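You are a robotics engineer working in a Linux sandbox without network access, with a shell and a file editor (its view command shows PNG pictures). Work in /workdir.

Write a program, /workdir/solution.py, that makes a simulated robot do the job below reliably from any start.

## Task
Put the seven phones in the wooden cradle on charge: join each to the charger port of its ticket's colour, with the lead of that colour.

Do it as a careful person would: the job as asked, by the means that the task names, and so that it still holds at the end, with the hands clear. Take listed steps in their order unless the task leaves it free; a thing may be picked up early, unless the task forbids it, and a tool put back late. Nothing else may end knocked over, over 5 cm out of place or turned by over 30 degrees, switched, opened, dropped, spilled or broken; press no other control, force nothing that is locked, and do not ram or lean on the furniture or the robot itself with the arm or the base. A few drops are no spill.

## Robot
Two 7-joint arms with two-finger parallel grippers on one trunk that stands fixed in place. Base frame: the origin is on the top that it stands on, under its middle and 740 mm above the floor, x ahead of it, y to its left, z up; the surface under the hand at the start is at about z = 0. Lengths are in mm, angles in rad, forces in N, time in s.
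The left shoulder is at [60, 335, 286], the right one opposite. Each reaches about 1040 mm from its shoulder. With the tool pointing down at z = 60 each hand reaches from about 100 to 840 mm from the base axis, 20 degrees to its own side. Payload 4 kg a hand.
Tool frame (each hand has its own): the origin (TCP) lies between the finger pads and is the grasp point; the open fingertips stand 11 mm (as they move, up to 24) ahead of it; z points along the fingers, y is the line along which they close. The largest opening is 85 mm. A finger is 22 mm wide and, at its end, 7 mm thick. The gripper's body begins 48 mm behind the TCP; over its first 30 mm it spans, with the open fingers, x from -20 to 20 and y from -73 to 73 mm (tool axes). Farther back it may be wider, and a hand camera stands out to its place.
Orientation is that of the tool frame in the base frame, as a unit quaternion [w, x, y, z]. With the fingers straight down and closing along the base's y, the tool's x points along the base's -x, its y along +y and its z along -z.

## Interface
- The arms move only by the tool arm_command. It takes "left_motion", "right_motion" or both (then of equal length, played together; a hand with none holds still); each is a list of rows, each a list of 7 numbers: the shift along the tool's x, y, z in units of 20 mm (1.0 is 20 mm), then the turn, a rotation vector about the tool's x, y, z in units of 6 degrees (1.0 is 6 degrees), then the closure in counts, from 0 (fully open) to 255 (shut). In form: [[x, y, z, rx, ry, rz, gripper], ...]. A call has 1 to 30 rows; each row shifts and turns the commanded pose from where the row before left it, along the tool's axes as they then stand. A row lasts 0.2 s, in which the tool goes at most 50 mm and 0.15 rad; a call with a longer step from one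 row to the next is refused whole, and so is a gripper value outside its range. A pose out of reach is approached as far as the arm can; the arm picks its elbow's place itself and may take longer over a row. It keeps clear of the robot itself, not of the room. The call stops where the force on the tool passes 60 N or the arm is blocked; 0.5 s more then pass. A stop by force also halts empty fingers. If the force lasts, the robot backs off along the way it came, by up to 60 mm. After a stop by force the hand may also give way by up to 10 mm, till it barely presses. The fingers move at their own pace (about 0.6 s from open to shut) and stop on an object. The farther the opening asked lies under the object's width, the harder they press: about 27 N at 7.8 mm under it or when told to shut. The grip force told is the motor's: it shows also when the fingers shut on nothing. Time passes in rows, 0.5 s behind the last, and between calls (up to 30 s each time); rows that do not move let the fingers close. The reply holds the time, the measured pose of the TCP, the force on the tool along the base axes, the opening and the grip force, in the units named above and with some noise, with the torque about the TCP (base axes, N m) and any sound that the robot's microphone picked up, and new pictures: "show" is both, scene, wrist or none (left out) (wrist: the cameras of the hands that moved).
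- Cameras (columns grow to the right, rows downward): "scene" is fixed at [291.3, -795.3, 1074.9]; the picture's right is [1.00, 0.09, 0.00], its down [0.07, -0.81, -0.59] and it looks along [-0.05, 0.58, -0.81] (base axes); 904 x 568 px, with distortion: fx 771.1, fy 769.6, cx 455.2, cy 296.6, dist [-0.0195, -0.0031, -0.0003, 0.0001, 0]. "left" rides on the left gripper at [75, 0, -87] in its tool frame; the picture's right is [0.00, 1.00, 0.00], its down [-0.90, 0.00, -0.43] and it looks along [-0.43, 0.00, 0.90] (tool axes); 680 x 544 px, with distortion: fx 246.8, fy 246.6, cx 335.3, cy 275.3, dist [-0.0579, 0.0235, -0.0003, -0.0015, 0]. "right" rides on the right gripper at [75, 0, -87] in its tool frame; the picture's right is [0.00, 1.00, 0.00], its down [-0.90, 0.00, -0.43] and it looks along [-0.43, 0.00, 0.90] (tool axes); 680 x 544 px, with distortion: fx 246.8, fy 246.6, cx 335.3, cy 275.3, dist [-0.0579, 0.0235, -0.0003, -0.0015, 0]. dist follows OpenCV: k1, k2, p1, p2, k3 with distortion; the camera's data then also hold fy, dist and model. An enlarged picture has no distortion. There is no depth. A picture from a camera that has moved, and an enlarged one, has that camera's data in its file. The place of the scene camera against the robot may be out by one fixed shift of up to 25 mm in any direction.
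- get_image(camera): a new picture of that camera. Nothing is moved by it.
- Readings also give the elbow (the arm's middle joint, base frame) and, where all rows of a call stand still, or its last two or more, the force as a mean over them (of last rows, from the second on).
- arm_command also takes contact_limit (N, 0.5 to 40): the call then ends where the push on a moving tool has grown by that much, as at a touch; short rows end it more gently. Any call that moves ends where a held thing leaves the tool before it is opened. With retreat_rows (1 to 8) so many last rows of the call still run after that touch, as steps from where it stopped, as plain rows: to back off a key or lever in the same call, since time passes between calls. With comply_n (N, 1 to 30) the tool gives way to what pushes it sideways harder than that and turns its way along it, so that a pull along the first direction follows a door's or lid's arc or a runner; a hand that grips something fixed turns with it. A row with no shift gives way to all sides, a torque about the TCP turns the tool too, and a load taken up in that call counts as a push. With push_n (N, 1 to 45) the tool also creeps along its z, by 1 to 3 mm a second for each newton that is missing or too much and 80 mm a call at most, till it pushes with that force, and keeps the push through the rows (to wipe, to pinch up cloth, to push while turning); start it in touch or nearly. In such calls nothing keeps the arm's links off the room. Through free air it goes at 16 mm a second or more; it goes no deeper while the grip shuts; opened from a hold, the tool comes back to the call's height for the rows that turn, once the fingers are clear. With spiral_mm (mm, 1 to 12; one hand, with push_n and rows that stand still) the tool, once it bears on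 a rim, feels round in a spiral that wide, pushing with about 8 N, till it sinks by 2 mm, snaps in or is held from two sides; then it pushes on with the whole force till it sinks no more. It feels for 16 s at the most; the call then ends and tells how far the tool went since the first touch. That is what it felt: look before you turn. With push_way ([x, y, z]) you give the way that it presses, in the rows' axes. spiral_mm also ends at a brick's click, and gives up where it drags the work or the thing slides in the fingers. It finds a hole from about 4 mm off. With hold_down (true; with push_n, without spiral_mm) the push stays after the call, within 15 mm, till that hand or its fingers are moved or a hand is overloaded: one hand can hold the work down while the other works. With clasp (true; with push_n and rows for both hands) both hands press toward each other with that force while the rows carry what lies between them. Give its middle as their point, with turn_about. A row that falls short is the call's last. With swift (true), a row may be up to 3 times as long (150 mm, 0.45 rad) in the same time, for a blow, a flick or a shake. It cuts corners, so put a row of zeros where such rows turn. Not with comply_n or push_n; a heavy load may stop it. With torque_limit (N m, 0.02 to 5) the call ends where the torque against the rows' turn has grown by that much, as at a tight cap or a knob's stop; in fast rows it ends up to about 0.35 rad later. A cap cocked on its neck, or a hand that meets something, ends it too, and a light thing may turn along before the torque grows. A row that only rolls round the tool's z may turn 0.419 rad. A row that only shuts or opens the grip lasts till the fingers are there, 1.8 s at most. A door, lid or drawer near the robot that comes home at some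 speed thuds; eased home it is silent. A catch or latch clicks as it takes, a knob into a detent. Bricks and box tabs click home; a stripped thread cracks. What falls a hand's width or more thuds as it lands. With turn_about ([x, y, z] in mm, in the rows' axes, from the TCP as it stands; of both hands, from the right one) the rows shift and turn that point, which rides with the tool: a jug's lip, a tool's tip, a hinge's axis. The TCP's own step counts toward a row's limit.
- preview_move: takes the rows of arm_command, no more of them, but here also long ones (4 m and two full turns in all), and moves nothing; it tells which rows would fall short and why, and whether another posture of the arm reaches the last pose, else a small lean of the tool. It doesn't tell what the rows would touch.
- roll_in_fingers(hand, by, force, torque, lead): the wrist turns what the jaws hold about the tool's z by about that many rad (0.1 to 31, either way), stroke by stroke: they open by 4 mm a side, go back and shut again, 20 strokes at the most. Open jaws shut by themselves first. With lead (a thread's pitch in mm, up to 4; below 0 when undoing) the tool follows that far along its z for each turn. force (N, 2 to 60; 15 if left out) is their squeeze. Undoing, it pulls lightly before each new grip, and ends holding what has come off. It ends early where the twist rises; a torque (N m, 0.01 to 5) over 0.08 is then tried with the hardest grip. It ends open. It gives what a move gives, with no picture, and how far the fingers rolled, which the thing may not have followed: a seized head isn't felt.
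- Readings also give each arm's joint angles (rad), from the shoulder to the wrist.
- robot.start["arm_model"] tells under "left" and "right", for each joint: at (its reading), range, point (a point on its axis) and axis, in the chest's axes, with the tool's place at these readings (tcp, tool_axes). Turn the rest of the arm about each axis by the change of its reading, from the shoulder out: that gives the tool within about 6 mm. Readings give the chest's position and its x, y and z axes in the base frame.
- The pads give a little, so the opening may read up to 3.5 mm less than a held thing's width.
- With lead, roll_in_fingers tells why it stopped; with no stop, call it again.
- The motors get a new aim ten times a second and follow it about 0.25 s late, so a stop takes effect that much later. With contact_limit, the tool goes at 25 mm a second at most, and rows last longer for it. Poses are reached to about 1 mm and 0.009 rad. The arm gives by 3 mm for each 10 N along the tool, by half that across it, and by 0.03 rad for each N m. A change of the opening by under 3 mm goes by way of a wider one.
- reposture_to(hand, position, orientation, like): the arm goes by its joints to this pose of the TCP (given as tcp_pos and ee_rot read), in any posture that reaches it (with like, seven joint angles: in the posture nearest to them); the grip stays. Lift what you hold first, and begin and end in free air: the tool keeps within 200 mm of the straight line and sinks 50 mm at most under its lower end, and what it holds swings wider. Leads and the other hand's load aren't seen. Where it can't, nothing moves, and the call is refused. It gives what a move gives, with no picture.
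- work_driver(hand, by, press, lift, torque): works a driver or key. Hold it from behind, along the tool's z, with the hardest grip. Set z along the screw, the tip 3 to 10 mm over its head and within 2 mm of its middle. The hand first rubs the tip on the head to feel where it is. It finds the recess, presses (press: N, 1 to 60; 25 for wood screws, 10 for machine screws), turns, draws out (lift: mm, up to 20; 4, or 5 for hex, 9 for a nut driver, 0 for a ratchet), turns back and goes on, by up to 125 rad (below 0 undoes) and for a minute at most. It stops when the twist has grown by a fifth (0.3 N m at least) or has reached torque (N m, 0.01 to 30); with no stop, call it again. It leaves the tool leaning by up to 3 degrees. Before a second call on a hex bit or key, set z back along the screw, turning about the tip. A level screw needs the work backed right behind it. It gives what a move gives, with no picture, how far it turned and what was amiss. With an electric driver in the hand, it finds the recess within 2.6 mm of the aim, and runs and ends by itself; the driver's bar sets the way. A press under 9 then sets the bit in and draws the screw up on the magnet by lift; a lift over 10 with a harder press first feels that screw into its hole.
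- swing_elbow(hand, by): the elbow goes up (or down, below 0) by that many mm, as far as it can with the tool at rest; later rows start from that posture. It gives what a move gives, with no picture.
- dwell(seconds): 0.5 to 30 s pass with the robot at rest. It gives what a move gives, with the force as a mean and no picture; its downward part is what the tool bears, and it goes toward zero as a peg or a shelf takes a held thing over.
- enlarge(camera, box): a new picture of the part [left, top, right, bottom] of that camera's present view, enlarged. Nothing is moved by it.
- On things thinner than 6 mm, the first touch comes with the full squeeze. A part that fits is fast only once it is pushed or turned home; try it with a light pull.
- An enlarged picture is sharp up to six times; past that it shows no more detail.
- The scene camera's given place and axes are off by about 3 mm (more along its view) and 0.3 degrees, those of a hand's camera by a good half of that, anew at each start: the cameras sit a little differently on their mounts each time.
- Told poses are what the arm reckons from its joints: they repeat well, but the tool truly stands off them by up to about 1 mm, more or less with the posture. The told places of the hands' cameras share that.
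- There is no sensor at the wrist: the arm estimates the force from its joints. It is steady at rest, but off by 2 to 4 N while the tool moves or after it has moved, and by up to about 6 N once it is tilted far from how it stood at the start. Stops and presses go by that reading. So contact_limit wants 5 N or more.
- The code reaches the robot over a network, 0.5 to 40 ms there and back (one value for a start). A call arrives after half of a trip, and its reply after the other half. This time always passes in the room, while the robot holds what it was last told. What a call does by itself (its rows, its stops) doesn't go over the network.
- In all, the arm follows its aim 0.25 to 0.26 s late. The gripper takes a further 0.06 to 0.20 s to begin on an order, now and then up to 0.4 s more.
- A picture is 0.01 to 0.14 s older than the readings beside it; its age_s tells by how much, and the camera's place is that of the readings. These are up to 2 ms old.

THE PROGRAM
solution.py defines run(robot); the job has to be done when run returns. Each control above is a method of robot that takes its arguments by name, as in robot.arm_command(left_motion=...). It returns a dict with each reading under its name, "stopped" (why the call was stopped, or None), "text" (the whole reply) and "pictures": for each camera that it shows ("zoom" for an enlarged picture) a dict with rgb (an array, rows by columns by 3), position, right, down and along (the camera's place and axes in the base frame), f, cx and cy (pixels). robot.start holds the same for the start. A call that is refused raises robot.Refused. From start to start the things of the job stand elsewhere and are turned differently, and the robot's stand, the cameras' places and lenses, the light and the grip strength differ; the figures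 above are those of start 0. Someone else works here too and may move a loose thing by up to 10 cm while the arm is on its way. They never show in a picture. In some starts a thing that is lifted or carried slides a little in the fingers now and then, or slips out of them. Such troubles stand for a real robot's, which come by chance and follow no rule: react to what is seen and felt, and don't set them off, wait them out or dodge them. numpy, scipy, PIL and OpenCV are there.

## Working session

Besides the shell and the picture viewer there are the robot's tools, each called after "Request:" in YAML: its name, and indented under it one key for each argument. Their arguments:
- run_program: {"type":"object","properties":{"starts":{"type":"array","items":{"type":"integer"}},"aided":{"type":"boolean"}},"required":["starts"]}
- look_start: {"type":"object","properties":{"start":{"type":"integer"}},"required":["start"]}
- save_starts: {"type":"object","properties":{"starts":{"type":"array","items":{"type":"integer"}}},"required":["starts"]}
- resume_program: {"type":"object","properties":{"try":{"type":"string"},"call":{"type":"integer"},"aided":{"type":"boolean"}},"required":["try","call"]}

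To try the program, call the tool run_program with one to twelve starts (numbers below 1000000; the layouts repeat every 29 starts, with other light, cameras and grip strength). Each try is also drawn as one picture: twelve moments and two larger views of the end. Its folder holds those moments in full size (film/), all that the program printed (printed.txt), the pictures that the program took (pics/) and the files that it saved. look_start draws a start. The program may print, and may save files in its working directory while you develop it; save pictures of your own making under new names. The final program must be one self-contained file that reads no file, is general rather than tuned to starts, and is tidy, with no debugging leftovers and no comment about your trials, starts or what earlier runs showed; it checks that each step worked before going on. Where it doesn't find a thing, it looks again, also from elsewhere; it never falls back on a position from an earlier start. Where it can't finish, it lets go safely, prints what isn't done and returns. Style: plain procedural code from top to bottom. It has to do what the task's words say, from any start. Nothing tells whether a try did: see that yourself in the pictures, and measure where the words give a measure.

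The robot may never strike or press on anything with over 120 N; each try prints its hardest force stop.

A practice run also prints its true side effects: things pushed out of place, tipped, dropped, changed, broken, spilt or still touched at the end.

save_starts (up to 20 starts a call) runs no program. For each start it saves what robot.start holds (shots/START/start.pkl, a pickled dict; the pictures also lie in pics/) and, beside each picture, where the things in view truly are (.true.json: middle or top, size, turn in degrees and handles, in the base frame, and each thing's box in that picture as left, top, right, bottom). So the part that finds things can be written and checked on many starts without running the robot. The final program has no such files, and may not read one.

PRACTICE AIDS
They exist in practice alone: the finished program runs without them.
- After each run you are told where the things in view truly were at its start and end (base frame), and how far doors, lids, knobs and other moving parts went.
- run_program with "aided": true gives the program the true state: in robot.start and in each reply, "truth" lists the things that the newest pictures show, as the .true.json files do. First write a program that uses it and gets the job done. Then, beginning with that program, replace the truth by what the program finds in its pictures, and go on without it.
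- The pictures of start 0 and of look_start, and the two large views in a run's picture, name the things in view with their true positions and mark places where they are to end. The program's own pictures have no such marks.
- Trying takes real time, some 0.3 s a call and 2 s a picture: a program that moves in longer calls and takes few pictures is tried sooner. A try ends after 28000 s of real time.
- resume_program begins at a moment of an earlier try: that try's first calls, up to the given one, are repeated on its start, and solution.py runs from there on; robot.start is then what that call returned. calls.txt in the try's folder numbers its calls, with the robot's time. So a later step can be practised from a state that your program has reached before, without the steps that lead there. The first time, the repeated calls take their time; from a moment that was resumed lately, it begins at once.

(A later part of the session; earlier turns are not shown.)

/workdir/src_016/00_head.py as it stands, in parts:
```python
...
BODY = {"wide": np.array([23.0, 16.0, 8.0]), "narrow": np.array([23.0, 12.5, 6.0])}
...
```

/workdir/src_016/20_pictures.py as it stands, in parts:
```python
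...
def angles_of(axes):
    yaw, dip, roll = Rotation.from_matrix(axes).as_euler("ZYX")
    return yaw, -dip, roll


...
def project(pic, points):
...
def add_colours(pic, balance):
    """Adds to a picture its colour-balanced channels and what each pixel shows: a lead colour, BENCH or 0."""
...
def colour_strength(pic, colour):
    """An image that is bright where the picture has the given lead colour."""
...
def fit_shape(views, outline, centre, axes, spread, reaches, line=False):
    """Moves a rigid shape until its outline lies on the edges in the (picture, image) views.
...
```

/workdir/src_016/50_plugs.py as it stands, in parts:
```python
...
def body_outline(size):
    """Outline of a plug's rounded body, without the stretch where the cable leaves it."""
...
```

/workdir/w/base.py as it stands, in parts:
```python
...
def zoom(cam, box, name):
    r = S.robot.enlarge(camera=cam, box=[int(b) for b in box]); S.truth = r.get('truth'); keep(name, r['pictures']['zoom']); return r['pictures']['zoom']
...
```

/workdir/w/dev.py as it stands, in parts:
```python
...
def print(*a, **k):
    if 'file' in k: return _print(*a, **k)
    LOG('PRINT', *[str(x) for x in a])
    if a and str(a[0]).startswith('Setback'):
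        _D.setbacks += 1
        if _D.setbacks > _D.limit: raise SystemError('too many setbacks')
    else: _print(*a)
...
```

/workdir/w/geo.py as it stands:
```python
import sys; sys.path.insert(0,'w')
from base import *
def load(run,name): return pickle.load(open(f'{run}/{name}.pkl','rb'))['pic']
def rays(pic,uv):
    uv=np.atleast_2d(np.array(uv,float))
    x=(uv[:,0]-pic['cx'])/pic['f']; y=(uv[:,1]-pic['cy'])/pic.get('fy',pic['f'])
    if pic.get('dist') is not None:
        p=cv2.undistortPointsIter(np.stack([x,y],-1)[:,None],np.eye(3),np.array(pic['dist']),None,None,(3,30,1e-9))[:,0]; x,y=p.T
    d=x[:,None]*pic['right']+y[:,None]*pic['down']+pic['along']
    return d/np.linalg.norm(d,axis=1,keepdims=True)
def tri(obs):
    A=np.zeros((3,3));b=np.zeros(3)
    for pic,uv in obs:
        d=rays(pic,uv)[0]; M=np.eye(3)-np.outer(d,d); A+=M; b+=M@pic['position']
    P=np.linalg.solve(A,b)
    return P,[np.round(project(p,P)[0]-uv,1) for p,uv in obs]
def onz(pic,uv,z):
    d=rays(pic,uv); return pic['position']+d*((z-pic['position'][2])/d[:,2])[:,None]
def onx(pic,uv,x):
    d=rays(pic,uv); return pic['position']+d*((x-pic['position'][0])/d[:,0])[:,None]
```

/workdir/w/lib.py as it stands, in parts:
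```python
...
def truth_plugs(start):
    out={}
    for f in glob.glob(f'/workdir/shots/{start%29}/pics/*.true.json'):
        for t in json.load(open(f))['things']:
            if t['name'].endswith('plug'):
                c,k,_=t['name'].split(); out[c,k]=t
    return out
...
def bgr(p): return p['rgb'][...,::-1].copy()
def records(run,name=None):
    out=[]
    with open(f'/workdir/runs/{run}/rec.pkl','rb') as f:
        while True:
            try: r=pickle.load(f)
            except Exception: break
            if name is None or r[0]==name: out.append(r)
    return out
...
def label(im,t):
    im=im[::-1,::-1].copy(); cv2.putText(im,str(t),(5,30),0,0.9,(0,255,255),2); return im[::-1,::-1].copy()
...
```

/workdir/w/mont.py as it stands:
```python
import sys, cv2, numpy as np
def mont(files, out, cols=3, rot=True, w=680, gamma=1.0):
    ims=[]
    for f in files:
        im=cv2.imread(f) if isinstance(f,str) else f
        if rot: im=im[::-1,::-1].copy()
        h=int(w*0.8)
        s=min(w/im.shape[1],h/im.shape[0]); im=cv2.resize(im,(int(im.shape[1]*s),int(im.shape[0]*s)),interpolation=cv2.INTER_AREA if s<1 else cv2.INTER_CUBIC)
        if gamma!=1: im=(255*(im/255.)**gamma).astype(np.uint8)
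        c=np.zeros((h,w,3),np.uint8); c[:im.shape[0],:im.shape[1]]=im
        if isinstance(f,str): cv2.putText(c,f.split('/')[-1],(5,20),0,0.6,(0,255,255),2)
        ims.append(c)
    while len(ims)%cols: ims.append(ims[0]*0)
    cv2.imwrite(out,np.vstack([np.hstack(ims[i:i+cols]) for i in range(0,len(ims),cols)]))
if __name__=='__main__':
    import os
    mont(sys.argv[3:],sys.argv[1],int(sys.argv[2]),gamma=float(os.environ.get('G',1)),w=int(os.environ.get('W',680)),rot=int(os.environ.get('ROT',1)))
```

View /workdir/w/m.png

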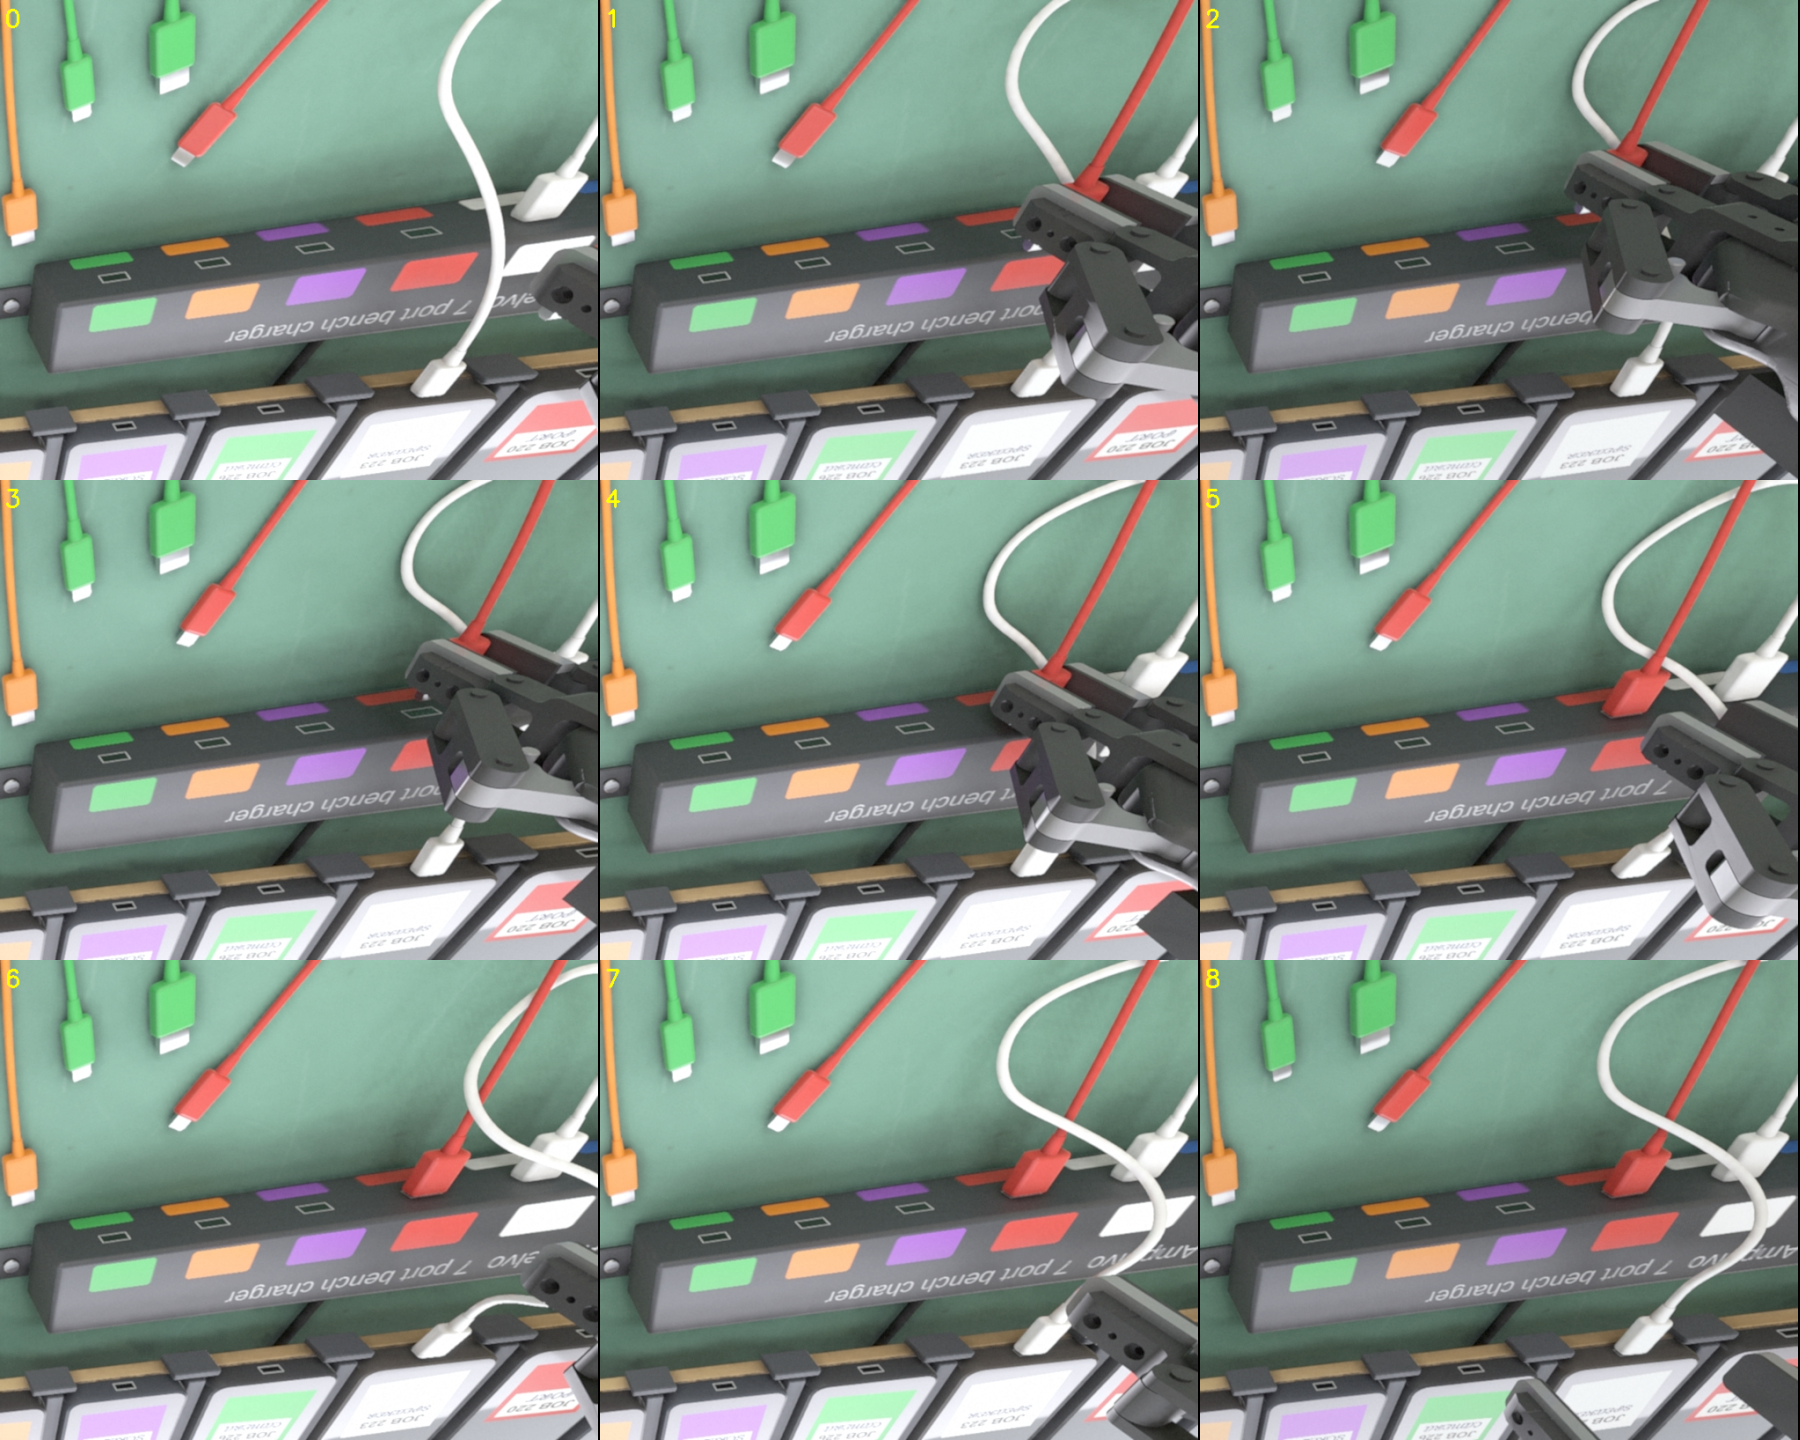

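```bash
cd /workdir; python - <<'E'
import sys; sys.path.insert(0,'w')
from lib import *
st=pickle.load(open('shots/0/start.pkl','rb'))
for j in st['arm_model']['left']['joints'] if 'joints' in st['arm_model']['left'] else [st['arm_model']['left']]: print(j)
for s in range(29):
    T=truth_plugs(s); out=[]
    for (c,k),t in T.items():
        m=np.array(t['middle']); d=np.hypot(m[0]-60,abs(m[1])-335)
        if d<250: out.append(f"{c[:2]}{k[0]}({m[0]:.0f},{m[1]:.0f}) d{d:.0f}")
    print(s,' '.join(out))
E
```

```text
{'at': [0.0082, 0.32358, -0.55851, 1.64375, 0.17872, 1.22679, 2.53666], 'range': [[-3.05433, 3.05433], [-2.19911, 2.19911], [-3.05433, 3.05433], [0.03491, 2.53073], [-3.05433, 3.05433], [-2.04204, 2.04204], [-3.05433, 3.05433]], 'point': [[60.0, 330.0, -128.3], [60.0, 335.4, 0.0], [127.0, 341.2, 199.5], [190.6, 335.3, 400.0], [348.8, 218.4, 330.7], [430.7, 161.6, 294.8], [430.4, 161.4, 127.4]], 'axis': [[0.0, 0.0, -1.0], [0.0082, 1.0, 0.0], [0.3179, -0.0026, 0.9481], [0.5093, 0.8439, -0.1684], [0.7744, -0.5348, -0.3381], [0.5679, 0.8231, -0.0012], [-0.0013, -0.0005, -1.0]], 'slides': [False, False, False, False, False, False, False], 'tcp': [430.2, 161.3, -14.7], 'tool_axes': [[-1.0, -0.001, 0.0013], [-0.001, 1.0, -0.0005], [-0.0013, -0.0005, -1.0]]}Traceback (most recent call last):
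  File "<stdin>", line 8, in <module>
KeyError: 'middle'
```

```bash
cd /workdir/w; cat > t.py <<'E'
from lib import *
L=[label(cv2.imread(f'/workdir/shots/{s}/pics/000_scene.png')[::-1,::-1].copy(),s) for s in range(5,29)]
mont([l[::-1,::-1][::-1,::-1] for l in L],'/workdir/w/m.png',4,w=480,gamma=0.8)
im=cv2.imread('/workdir/w/m.png'); print(im.shape)
E
cat mont.py; python t.py
```

```text
import sys, cv2, numpy as np
def mont(files, out, cols=3, rot=True, w=680, gamma=1.0):
    ims=[]
    for f in files:
        im=cv2.imread(f) if isinstance(f,str) else f
        if rot: im=im[::-1,::-1].copy()
        h=int(w*0.8)
        s=min(w/im.shape[1],h/im.shape[0]); im=cv2.resize(im,(int(im.shape[1]*s),int(im.shape[0]*s)),interpolation=cv2.INTER_AREA if s<1 else cv2.INTER_CUBIC)
        if gamma!=1: im=(255*(im/255.)**gamma).astype(np.uint8)
        c=np.zeros((h,w,3),np.uint8); c[:im.shape[0],:im.shape[1]]=im
        if isinstance(f,str): cv2.putText(c,f.split('/')[-1],(5,20),0,0.6,(0,255,255),2)
        ims.append(c)
    while len(ims)%cols: ims.append(ims[0]*0)
    cv2.imwrite(out,np.vstack([np.hstack(ims[i:i+cols]) for i in range(0,len(ims),cols)]))
if __name__=='__main__':
    import os
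    mont(sys.argv[3:],sys.argv[1],int(sys.argv[2]),gamma=float(os.environ.get('G',1)),w=int(os.environ.get('W',680)),rot=int(os.environ.get('ROT',1)))
(2304, 1920, 3)
```

```bash
cd /workdir; python - <<'E'
import sys; sys.path.insert(0,'w')
from lib import *
T=truth_plugs(0); print(list(T.values())[0])
for s in range(29):
    T=truth_plugs(s); out=[]
    for (c,k),t in T.items():
        m=np.array([v for kk,v in t.items() if 'middle' in kk][0]); d=np.hypot(m[0]-60,abs(m[1])-335)
        if d<262: out.append(f"{c[:2]}{k[0]}({m[0]:.0f},{m[1]:.0f}) d{d:.0f}")
    print(s,' '.join(out),end=' | ')
L=[cv2.imread(f'/workdir/shots/{s}/pics/000_scene.png')[120:,260:] for s in (2,6,8,9,10,11,12,15,17,20,23,27)]
cv2.imwrite('/workdir/w/m.png',cv2.resize(np.vstack([np.hstack(L[i:i+4]) for i in (0,4,8)]),None,fx=0.72,fy=0.72,interpolation=cv2.INTER_AREA))
E
```

```text
{'name': 'blue wide plug', 'centre': [305.0, 76.0, 4.0], 'size': [16.0, 8.0, 41.0], 'yaw': -81.0, 'tilt': 90, 'foot_top_z': [0.0, 9.0], 'box': [255, 94, 274, 134]}Traceback (most recent call last):
  File "<stdin>", line 7, in <module>
IndexError: list index out of range
```

View /workdir/w/m.png

```text
The path /workdir/w/m.png does not exist. Please provide a valid path.
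```

```bash
cd /workdir; python - <<'E'
import sys; sys.path.insert(0,'w')
from lib import *
for s in range(29):
    T=truth_plugs(s); out=[]
    for (c,k),t in T.items():
        m=np.array(t['centre']); d=np.hypot(m[0]-60,abs(m[1])-335)
        if d<262: out.append(f"{c[:2]}{k[0]}({m[0]:.0f},{m[1]:.0f}) d{d:.0f}")
    print(s,' '.join(out),end=' | ')
L=[cv2.imread(f'/workdir/shots/{s}/pics/000_scene.png')[120:,260:] for s in (2,6,8,9,10,11,12,15,17,20,23,27)]
cv2.imwrite('/workdir/w/m.png',cv2.resize(np.vstack([np.hstack(L[i:i+4]) for i in (0,4,8)]),None,fx=0.72,fy=0.72,interpolation=cv2.INTER_AREA))
E
```

```text
0  | 1 rew(271,257) d225 ren(276,217) d246 | 2  | 3  | 4 grw(239,-155) d254 grn(247,-195) d234 | 5 yew(241,175) d242 grw(265,-205) d243 grn(268,-245) d227 | 6 yew(292,288) d237 yen(295,250) d250 | 7  | 8 grn(276,-202) d254 | 9 yew(239,226) d210 yen(246,190) d236 | 10 yew(303,296) d246 yen(303,256) d256 | 11  | 12  | 13 yen(305,327) d245 rew(303,261) d254 | 14  | 15 yew(280,225) d246 yen(274,185) d261 | 16 rew(308,279) d254 | 17 grw(275,-203) d252 grn(277,-243) d236 | 18  | 19 yew(264,265) d216 yen(264,225) d232 | 20  | 21 yew(298,336) d238 yen(280,301) d223 | 22 yew(230,172) d236 | 23  | 24  | 25 yew(279,308) d221 yen(293,285) d238 | 26  | 27 yew(295,296) d238 yen(277,260) d230 | 28  | 
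```

View /workdir/w/m.png

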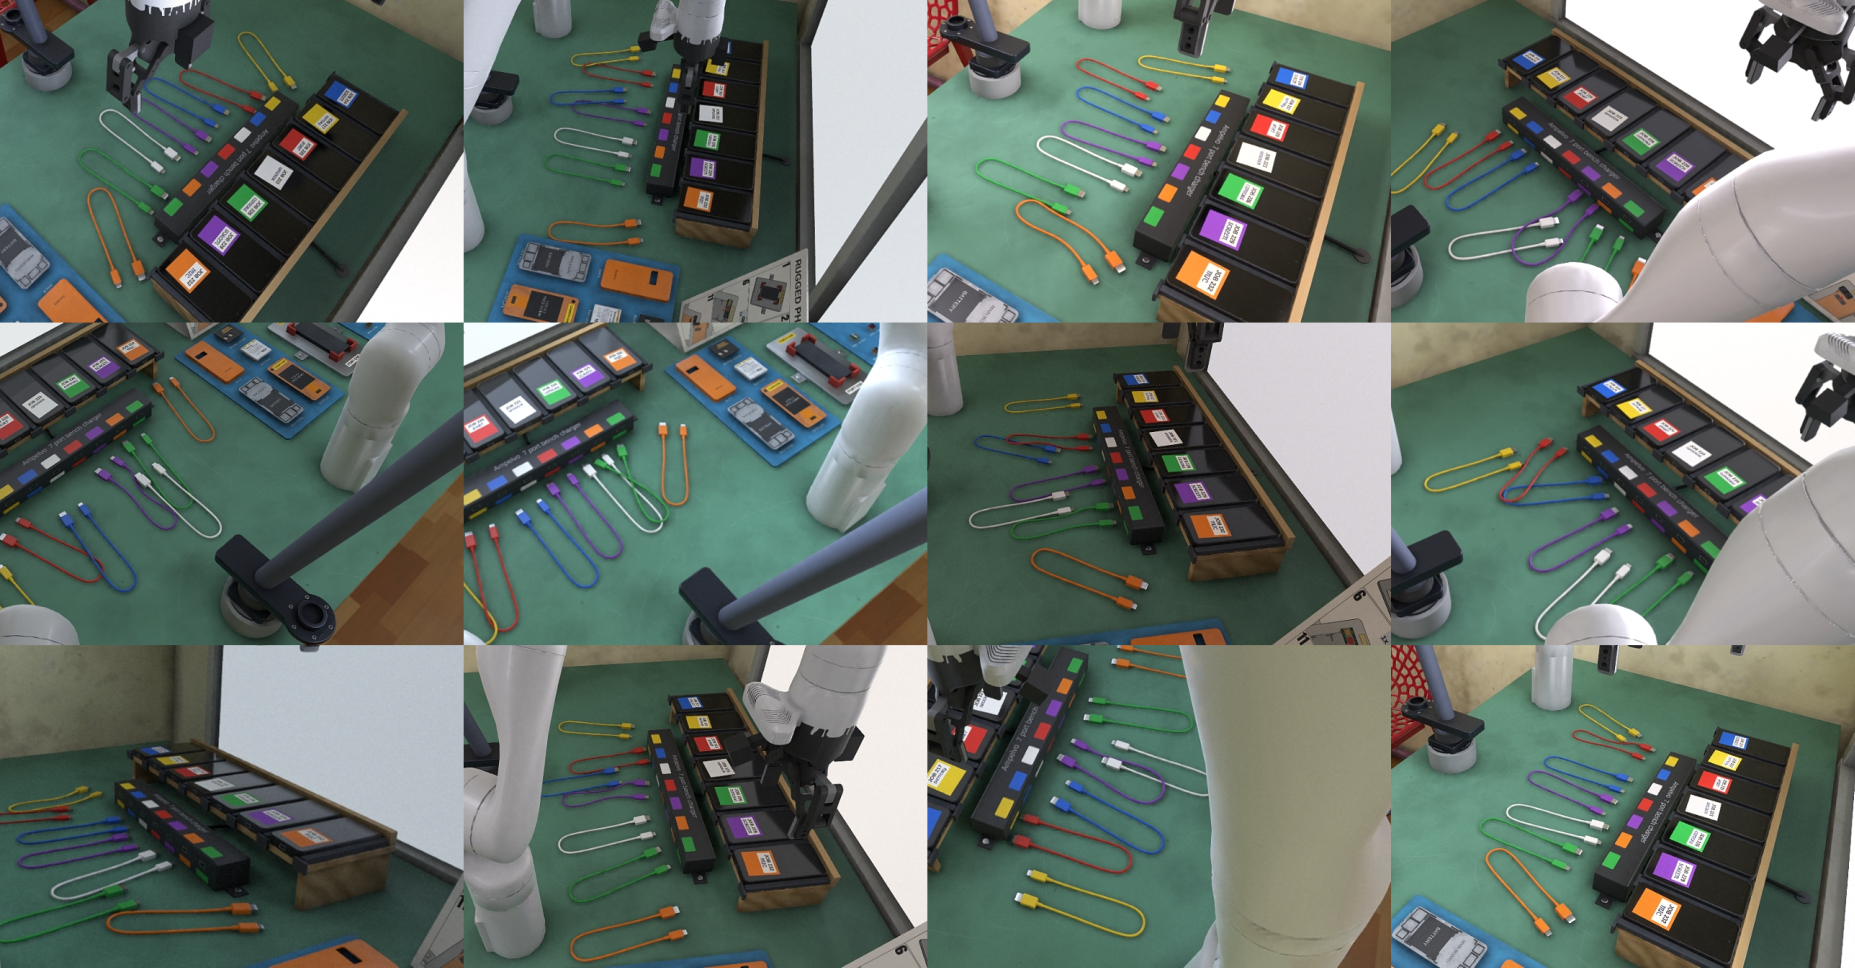

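```bash
cd /workdir/w; cat > t.py <<'E'
from lib import *
R=records('017_start4'); pics=[r[4] for r in R if r[0]=='pic']
job=[r for r in records('016_start4') if r[0]=='plug_in'][0][3][0]
fs=sorted(glob.glob('/workdir/runs/017_start4/pics/*zoom.png'),key=lambda f:int(os.path.basename(f).split('_')[0]))[-10:]
port=job.ports['white','narrow']; L=[]
for p,f in zip(pics[-10:],fs):
    if p['hand']!='right': continue
    p=dict(p); p['rgb']=cv2.imread(f)[...,::-1].copy(); add_colours(p,p['balance'])
    c=port.centre-11.5*port.axes[:,0]
    cc,a,sh=fit_shape([(p,colour_strength(p,'white'))],body_outline(BODY['narrow']),c,port.axes,[3,3,0.01,0.05,0.05,0.1],[3,2,1.2,0.8,0.6])
    print(p['n'],((cc-c)@port.axes).round(1),np.degrees(angles_of(a)).round(1),round(sh,2))
    u,v=project(p,c).astype(int); L.append(cv2.resize(bgr(p)[max(v-70,0):v+70,u-88:u+88],None,fx=3,fy=3,interpolation=cv2.INTER_CUBIC))
mont([L[0],L[2],L[5],L[8]],'/workdir/w/m.png',4,w=440,gamma=1.3)
E
python t.py; grep -n -i -E "pop|heard" ../runs/017_start4/calls.txt ../runs/017_start4/printed.txt | head
```

```text
248 [-0.   0.9  0. ] [-1.3  1.1  3.9] 0.59
250 [-0.5  0.5  0. ] [0.8 2.  2.4] 0.45
252 [-1.2 -0.2 -0. ] [ 1.   2.6 -0.1] 0.55
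254 [-0.8 -0.1 -0. ] [1.7 1.4 0.8] 0.47
258 [-0.5 -0.2  0. ] [3.2 0.6 5. ] 0.65
262 [1.9 2.7 0. ] [ 1.4 -3.7  0.2] 0.51
264 [1.8 2.6 0. ] [ 2.  -3.3  0.6] 0.44
266 [-0.9  2.1  0. ] [-2.4 -1.7  3.5] 0.48
268 [-1.   2.1  0. ] [-1.9 -1.8  3.8] 0.5
```

View /workdir/w/m.png

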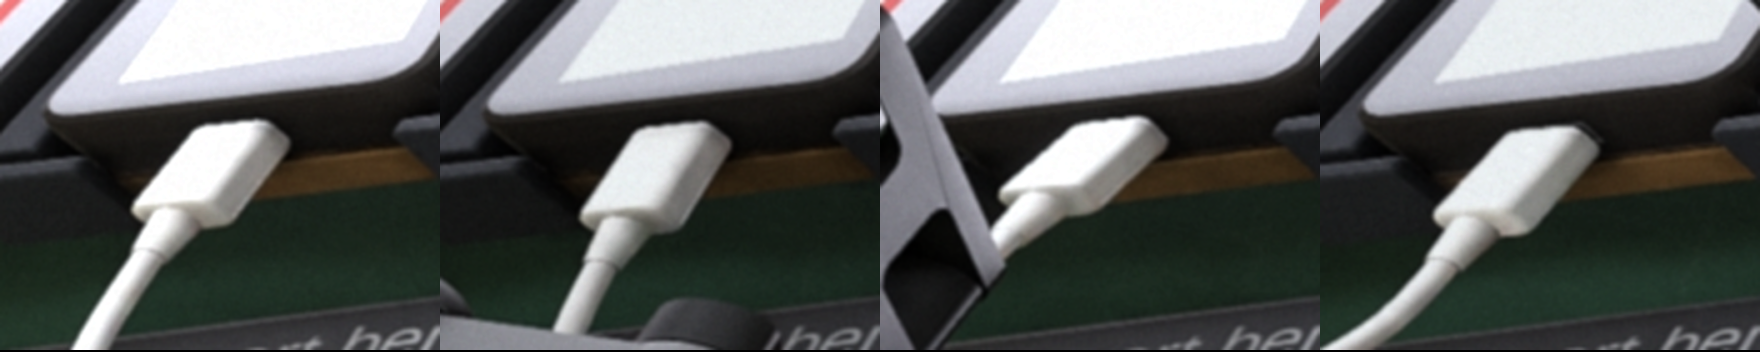

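```bash
cd /workdir; grep -h ELBOW runs/018_start4/log.txt | head -12; for s in 1 3 5; do grep -h ELBOW runs/018_start$s/log.txt | head -3; done; grep -c ELBOW runs/016*/log.txt; grep -h "find_ports" runs/018_start4/log.txt; python - <<'E'
import sys; sys.path.insert(0,'w')
from lib import *
for r in ('018_start4','018_start1','018_start3','018_start5'): print(records(r,'find_ports')[0][4]['red','wide'].centre)
E
cat w/arm.py | head -60
```

```text
#67 t115  ELBOW [290.9 521.9 581. ] [290.2 324.   26.7]
#68 t117  ELBOW [290.9 521.  581. ] [290.1 324.   26.7]
#69 t118  ELBOW [174.9 531.1 637.1] [289.4 324.1 119.5]
#70 t119  ELBOW [109.9 536.  650. ] [277.4 323.5 175.9]
#65 t112  ELBOW [142.  584.1 611. ] [341.6 424.8 119. ]
#66 t113  ELBOW [180.  593.1 591.1] [341.7 425.1  72.1]
#67 t116  ELBOW [217.  602.9 563.8] [341.3 424.9  26.1]
#65 t114  ELBOW [169.  535.9 636. ] [340.7 375.5 119.5]
#66 t115  ELBOW [213. 538. 618.] [340.3 375.5  72.5]
#67 t117  ELBOW [259.  541.  590.9] [340.5 375.7  25.3]
runs/016_start0/log.txt:4
runs/016_start13/log.txt:1
runs/016_start3/log.txt:0
runs/016_start4/log.txt:0
runs/016_start5/log.txt:9
runs/016_start7/log.txt:0
#18 t20  find_ports  = {14}
[350.41 -20.19  26.  ]
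[400.16  79.99  26.  ]
[400.91  30.29  26.  ]
[349.37 -70.69  26.  ]
from lib import *
from scipy.optimize import least_squares
S0=pickle.load(open('/workdir/shots/3/start.pkl','rb')); AM=S0['arm_model']
def joints(side):
    m=AM[side]; return [dict(at=a,point=p,axis=x) for a,p,x in zip(m['at'],m['point'],m['axis'])]
def fk(side,q):
    m=AM[side]; J=joints(side); R=np.eye(3); t=np.zeros(3); pts=[]
    for j,a in zip(J,q):
        p=np.array(j['point'],float); r=Rotation.from_rotvec(np.array(j['axis'],float)*(a-j['at'])).as_matrix()
        pts.append(R@p+t); t=t+R@(p-r@p); R=R@r
    ta=m['tool_axes']; ta=np.array([ta[k] for k in 'xyz']).T if isinstance(ta,dict) else np.array(ta).T
    c=np.array([0,0,285.8])
    return R@np.array(m['tcp'],float)+t+c, R@ta, np.array(pts)+c
def ik(side,p,R,ey,q0=None):
    q0=np.array([j['at'] for j in joints(side)]) if q0 is None else q0
    def res(q):
        a,b,pts=fk(side,q); return np.r_[a-p,300*Rotation.from_matrix(b.T@R).as_rotvec(),pts[3][1]-ey,0.01*(q-q0)]
    r=least_squares(res,q0); return r.x,np.abs(r.fun[:7]).max(),fk(side,r.x)[2][3]
if __name__=='__main__':
    for sd in ('left','right'): print(S0[sd+'_tcp_pos'],fk(sd,S0[sd+'_joint angles'])[0],S0[sd+'_joint angles'],S0[sd+'_elbow'])
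    for p,yaw in [((360,300,120),0),((228,330,240),0.3),((411,326,120),0),((344,281,25),0.1),((300,400,25),0),((300,400,25),0.5),((300,200,240),0),((380,180,50),0),((380,50,50),0),((455,305,95),0)]:
        print(p,yaw,[(ey,round(ik('left',np.array(p,float),tool_axes(yaw),ey)[0][6],2)) for ey in (250,335,400,450,500,550)])
```

```bash
cd /workdir; python - <<'E'
import sys,re; sys.path.insert(0,'w')
from lib import *
for d in sorted(glob.glob('runs/016*'))+['runs/018_start5']:
    r=os.path.basename(d); cy=records(r,'find_ports')[0][4]['red','wide'].centre
    print(r,cy[:2].round())
    for l in open(d+'/log.txt'):
        if 'ELBOW' in l:
            v=[float(x) for x in re.findall(r'-?\d+\.?\d*',l.split('ELBOW')[1])]; print('   ',l.split()[0],'rel',round(v[1]-cy[1]),np.round(v[:3]),np.round(v[3:]))
E
```

```text
016_start0 [400. -20.]
    #107 rel 507 [137. 487. 669.] [312. 233. 419.]
    #218 rel 502 [354. 482. 545.] [592. 479.  31.]
    #219 rel 502 [354. 482. 546.] [594. 480.  32.]
    #220 rel 502 [353. 482. 546.] [594. 480.  32.]
016_start13 [350.  80.]
    #79 rel 527 [144. 607. 591.] [328. 360. 220.]
016_start3 [400.  30.]
016_start4 [350. -20.]
016_start5 [350. -71.]
    #345 rel 516 [ -6. 445. 685.] [265. 329. 264.]
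    #346 rel 516 [ -7. 445. 685.] [265. 330. 264.]
    #348 rel 516 [ -7. 445. 685.] [265. 330. 264.]
    #350 rel 516 [ -7. 445. 685.] [264. 329. 264.]
    #352 rel 516 [ -7. 445. 685.] [264. 329. 264.]
    #359 rel 535 [  5. 465. 681.] [268. 328. 264.]
    #360 rel 536 [  4. 465. 681.] [268. 328. 264.]
    #362 rel 536 [  5. 465. 681.] [268. 328. 264.]
    #364 rel 536 [  4. 465. 681.] [268. 328. 264.]
016_start7 [400. -70.]
018_start5 [349. -71.]
```

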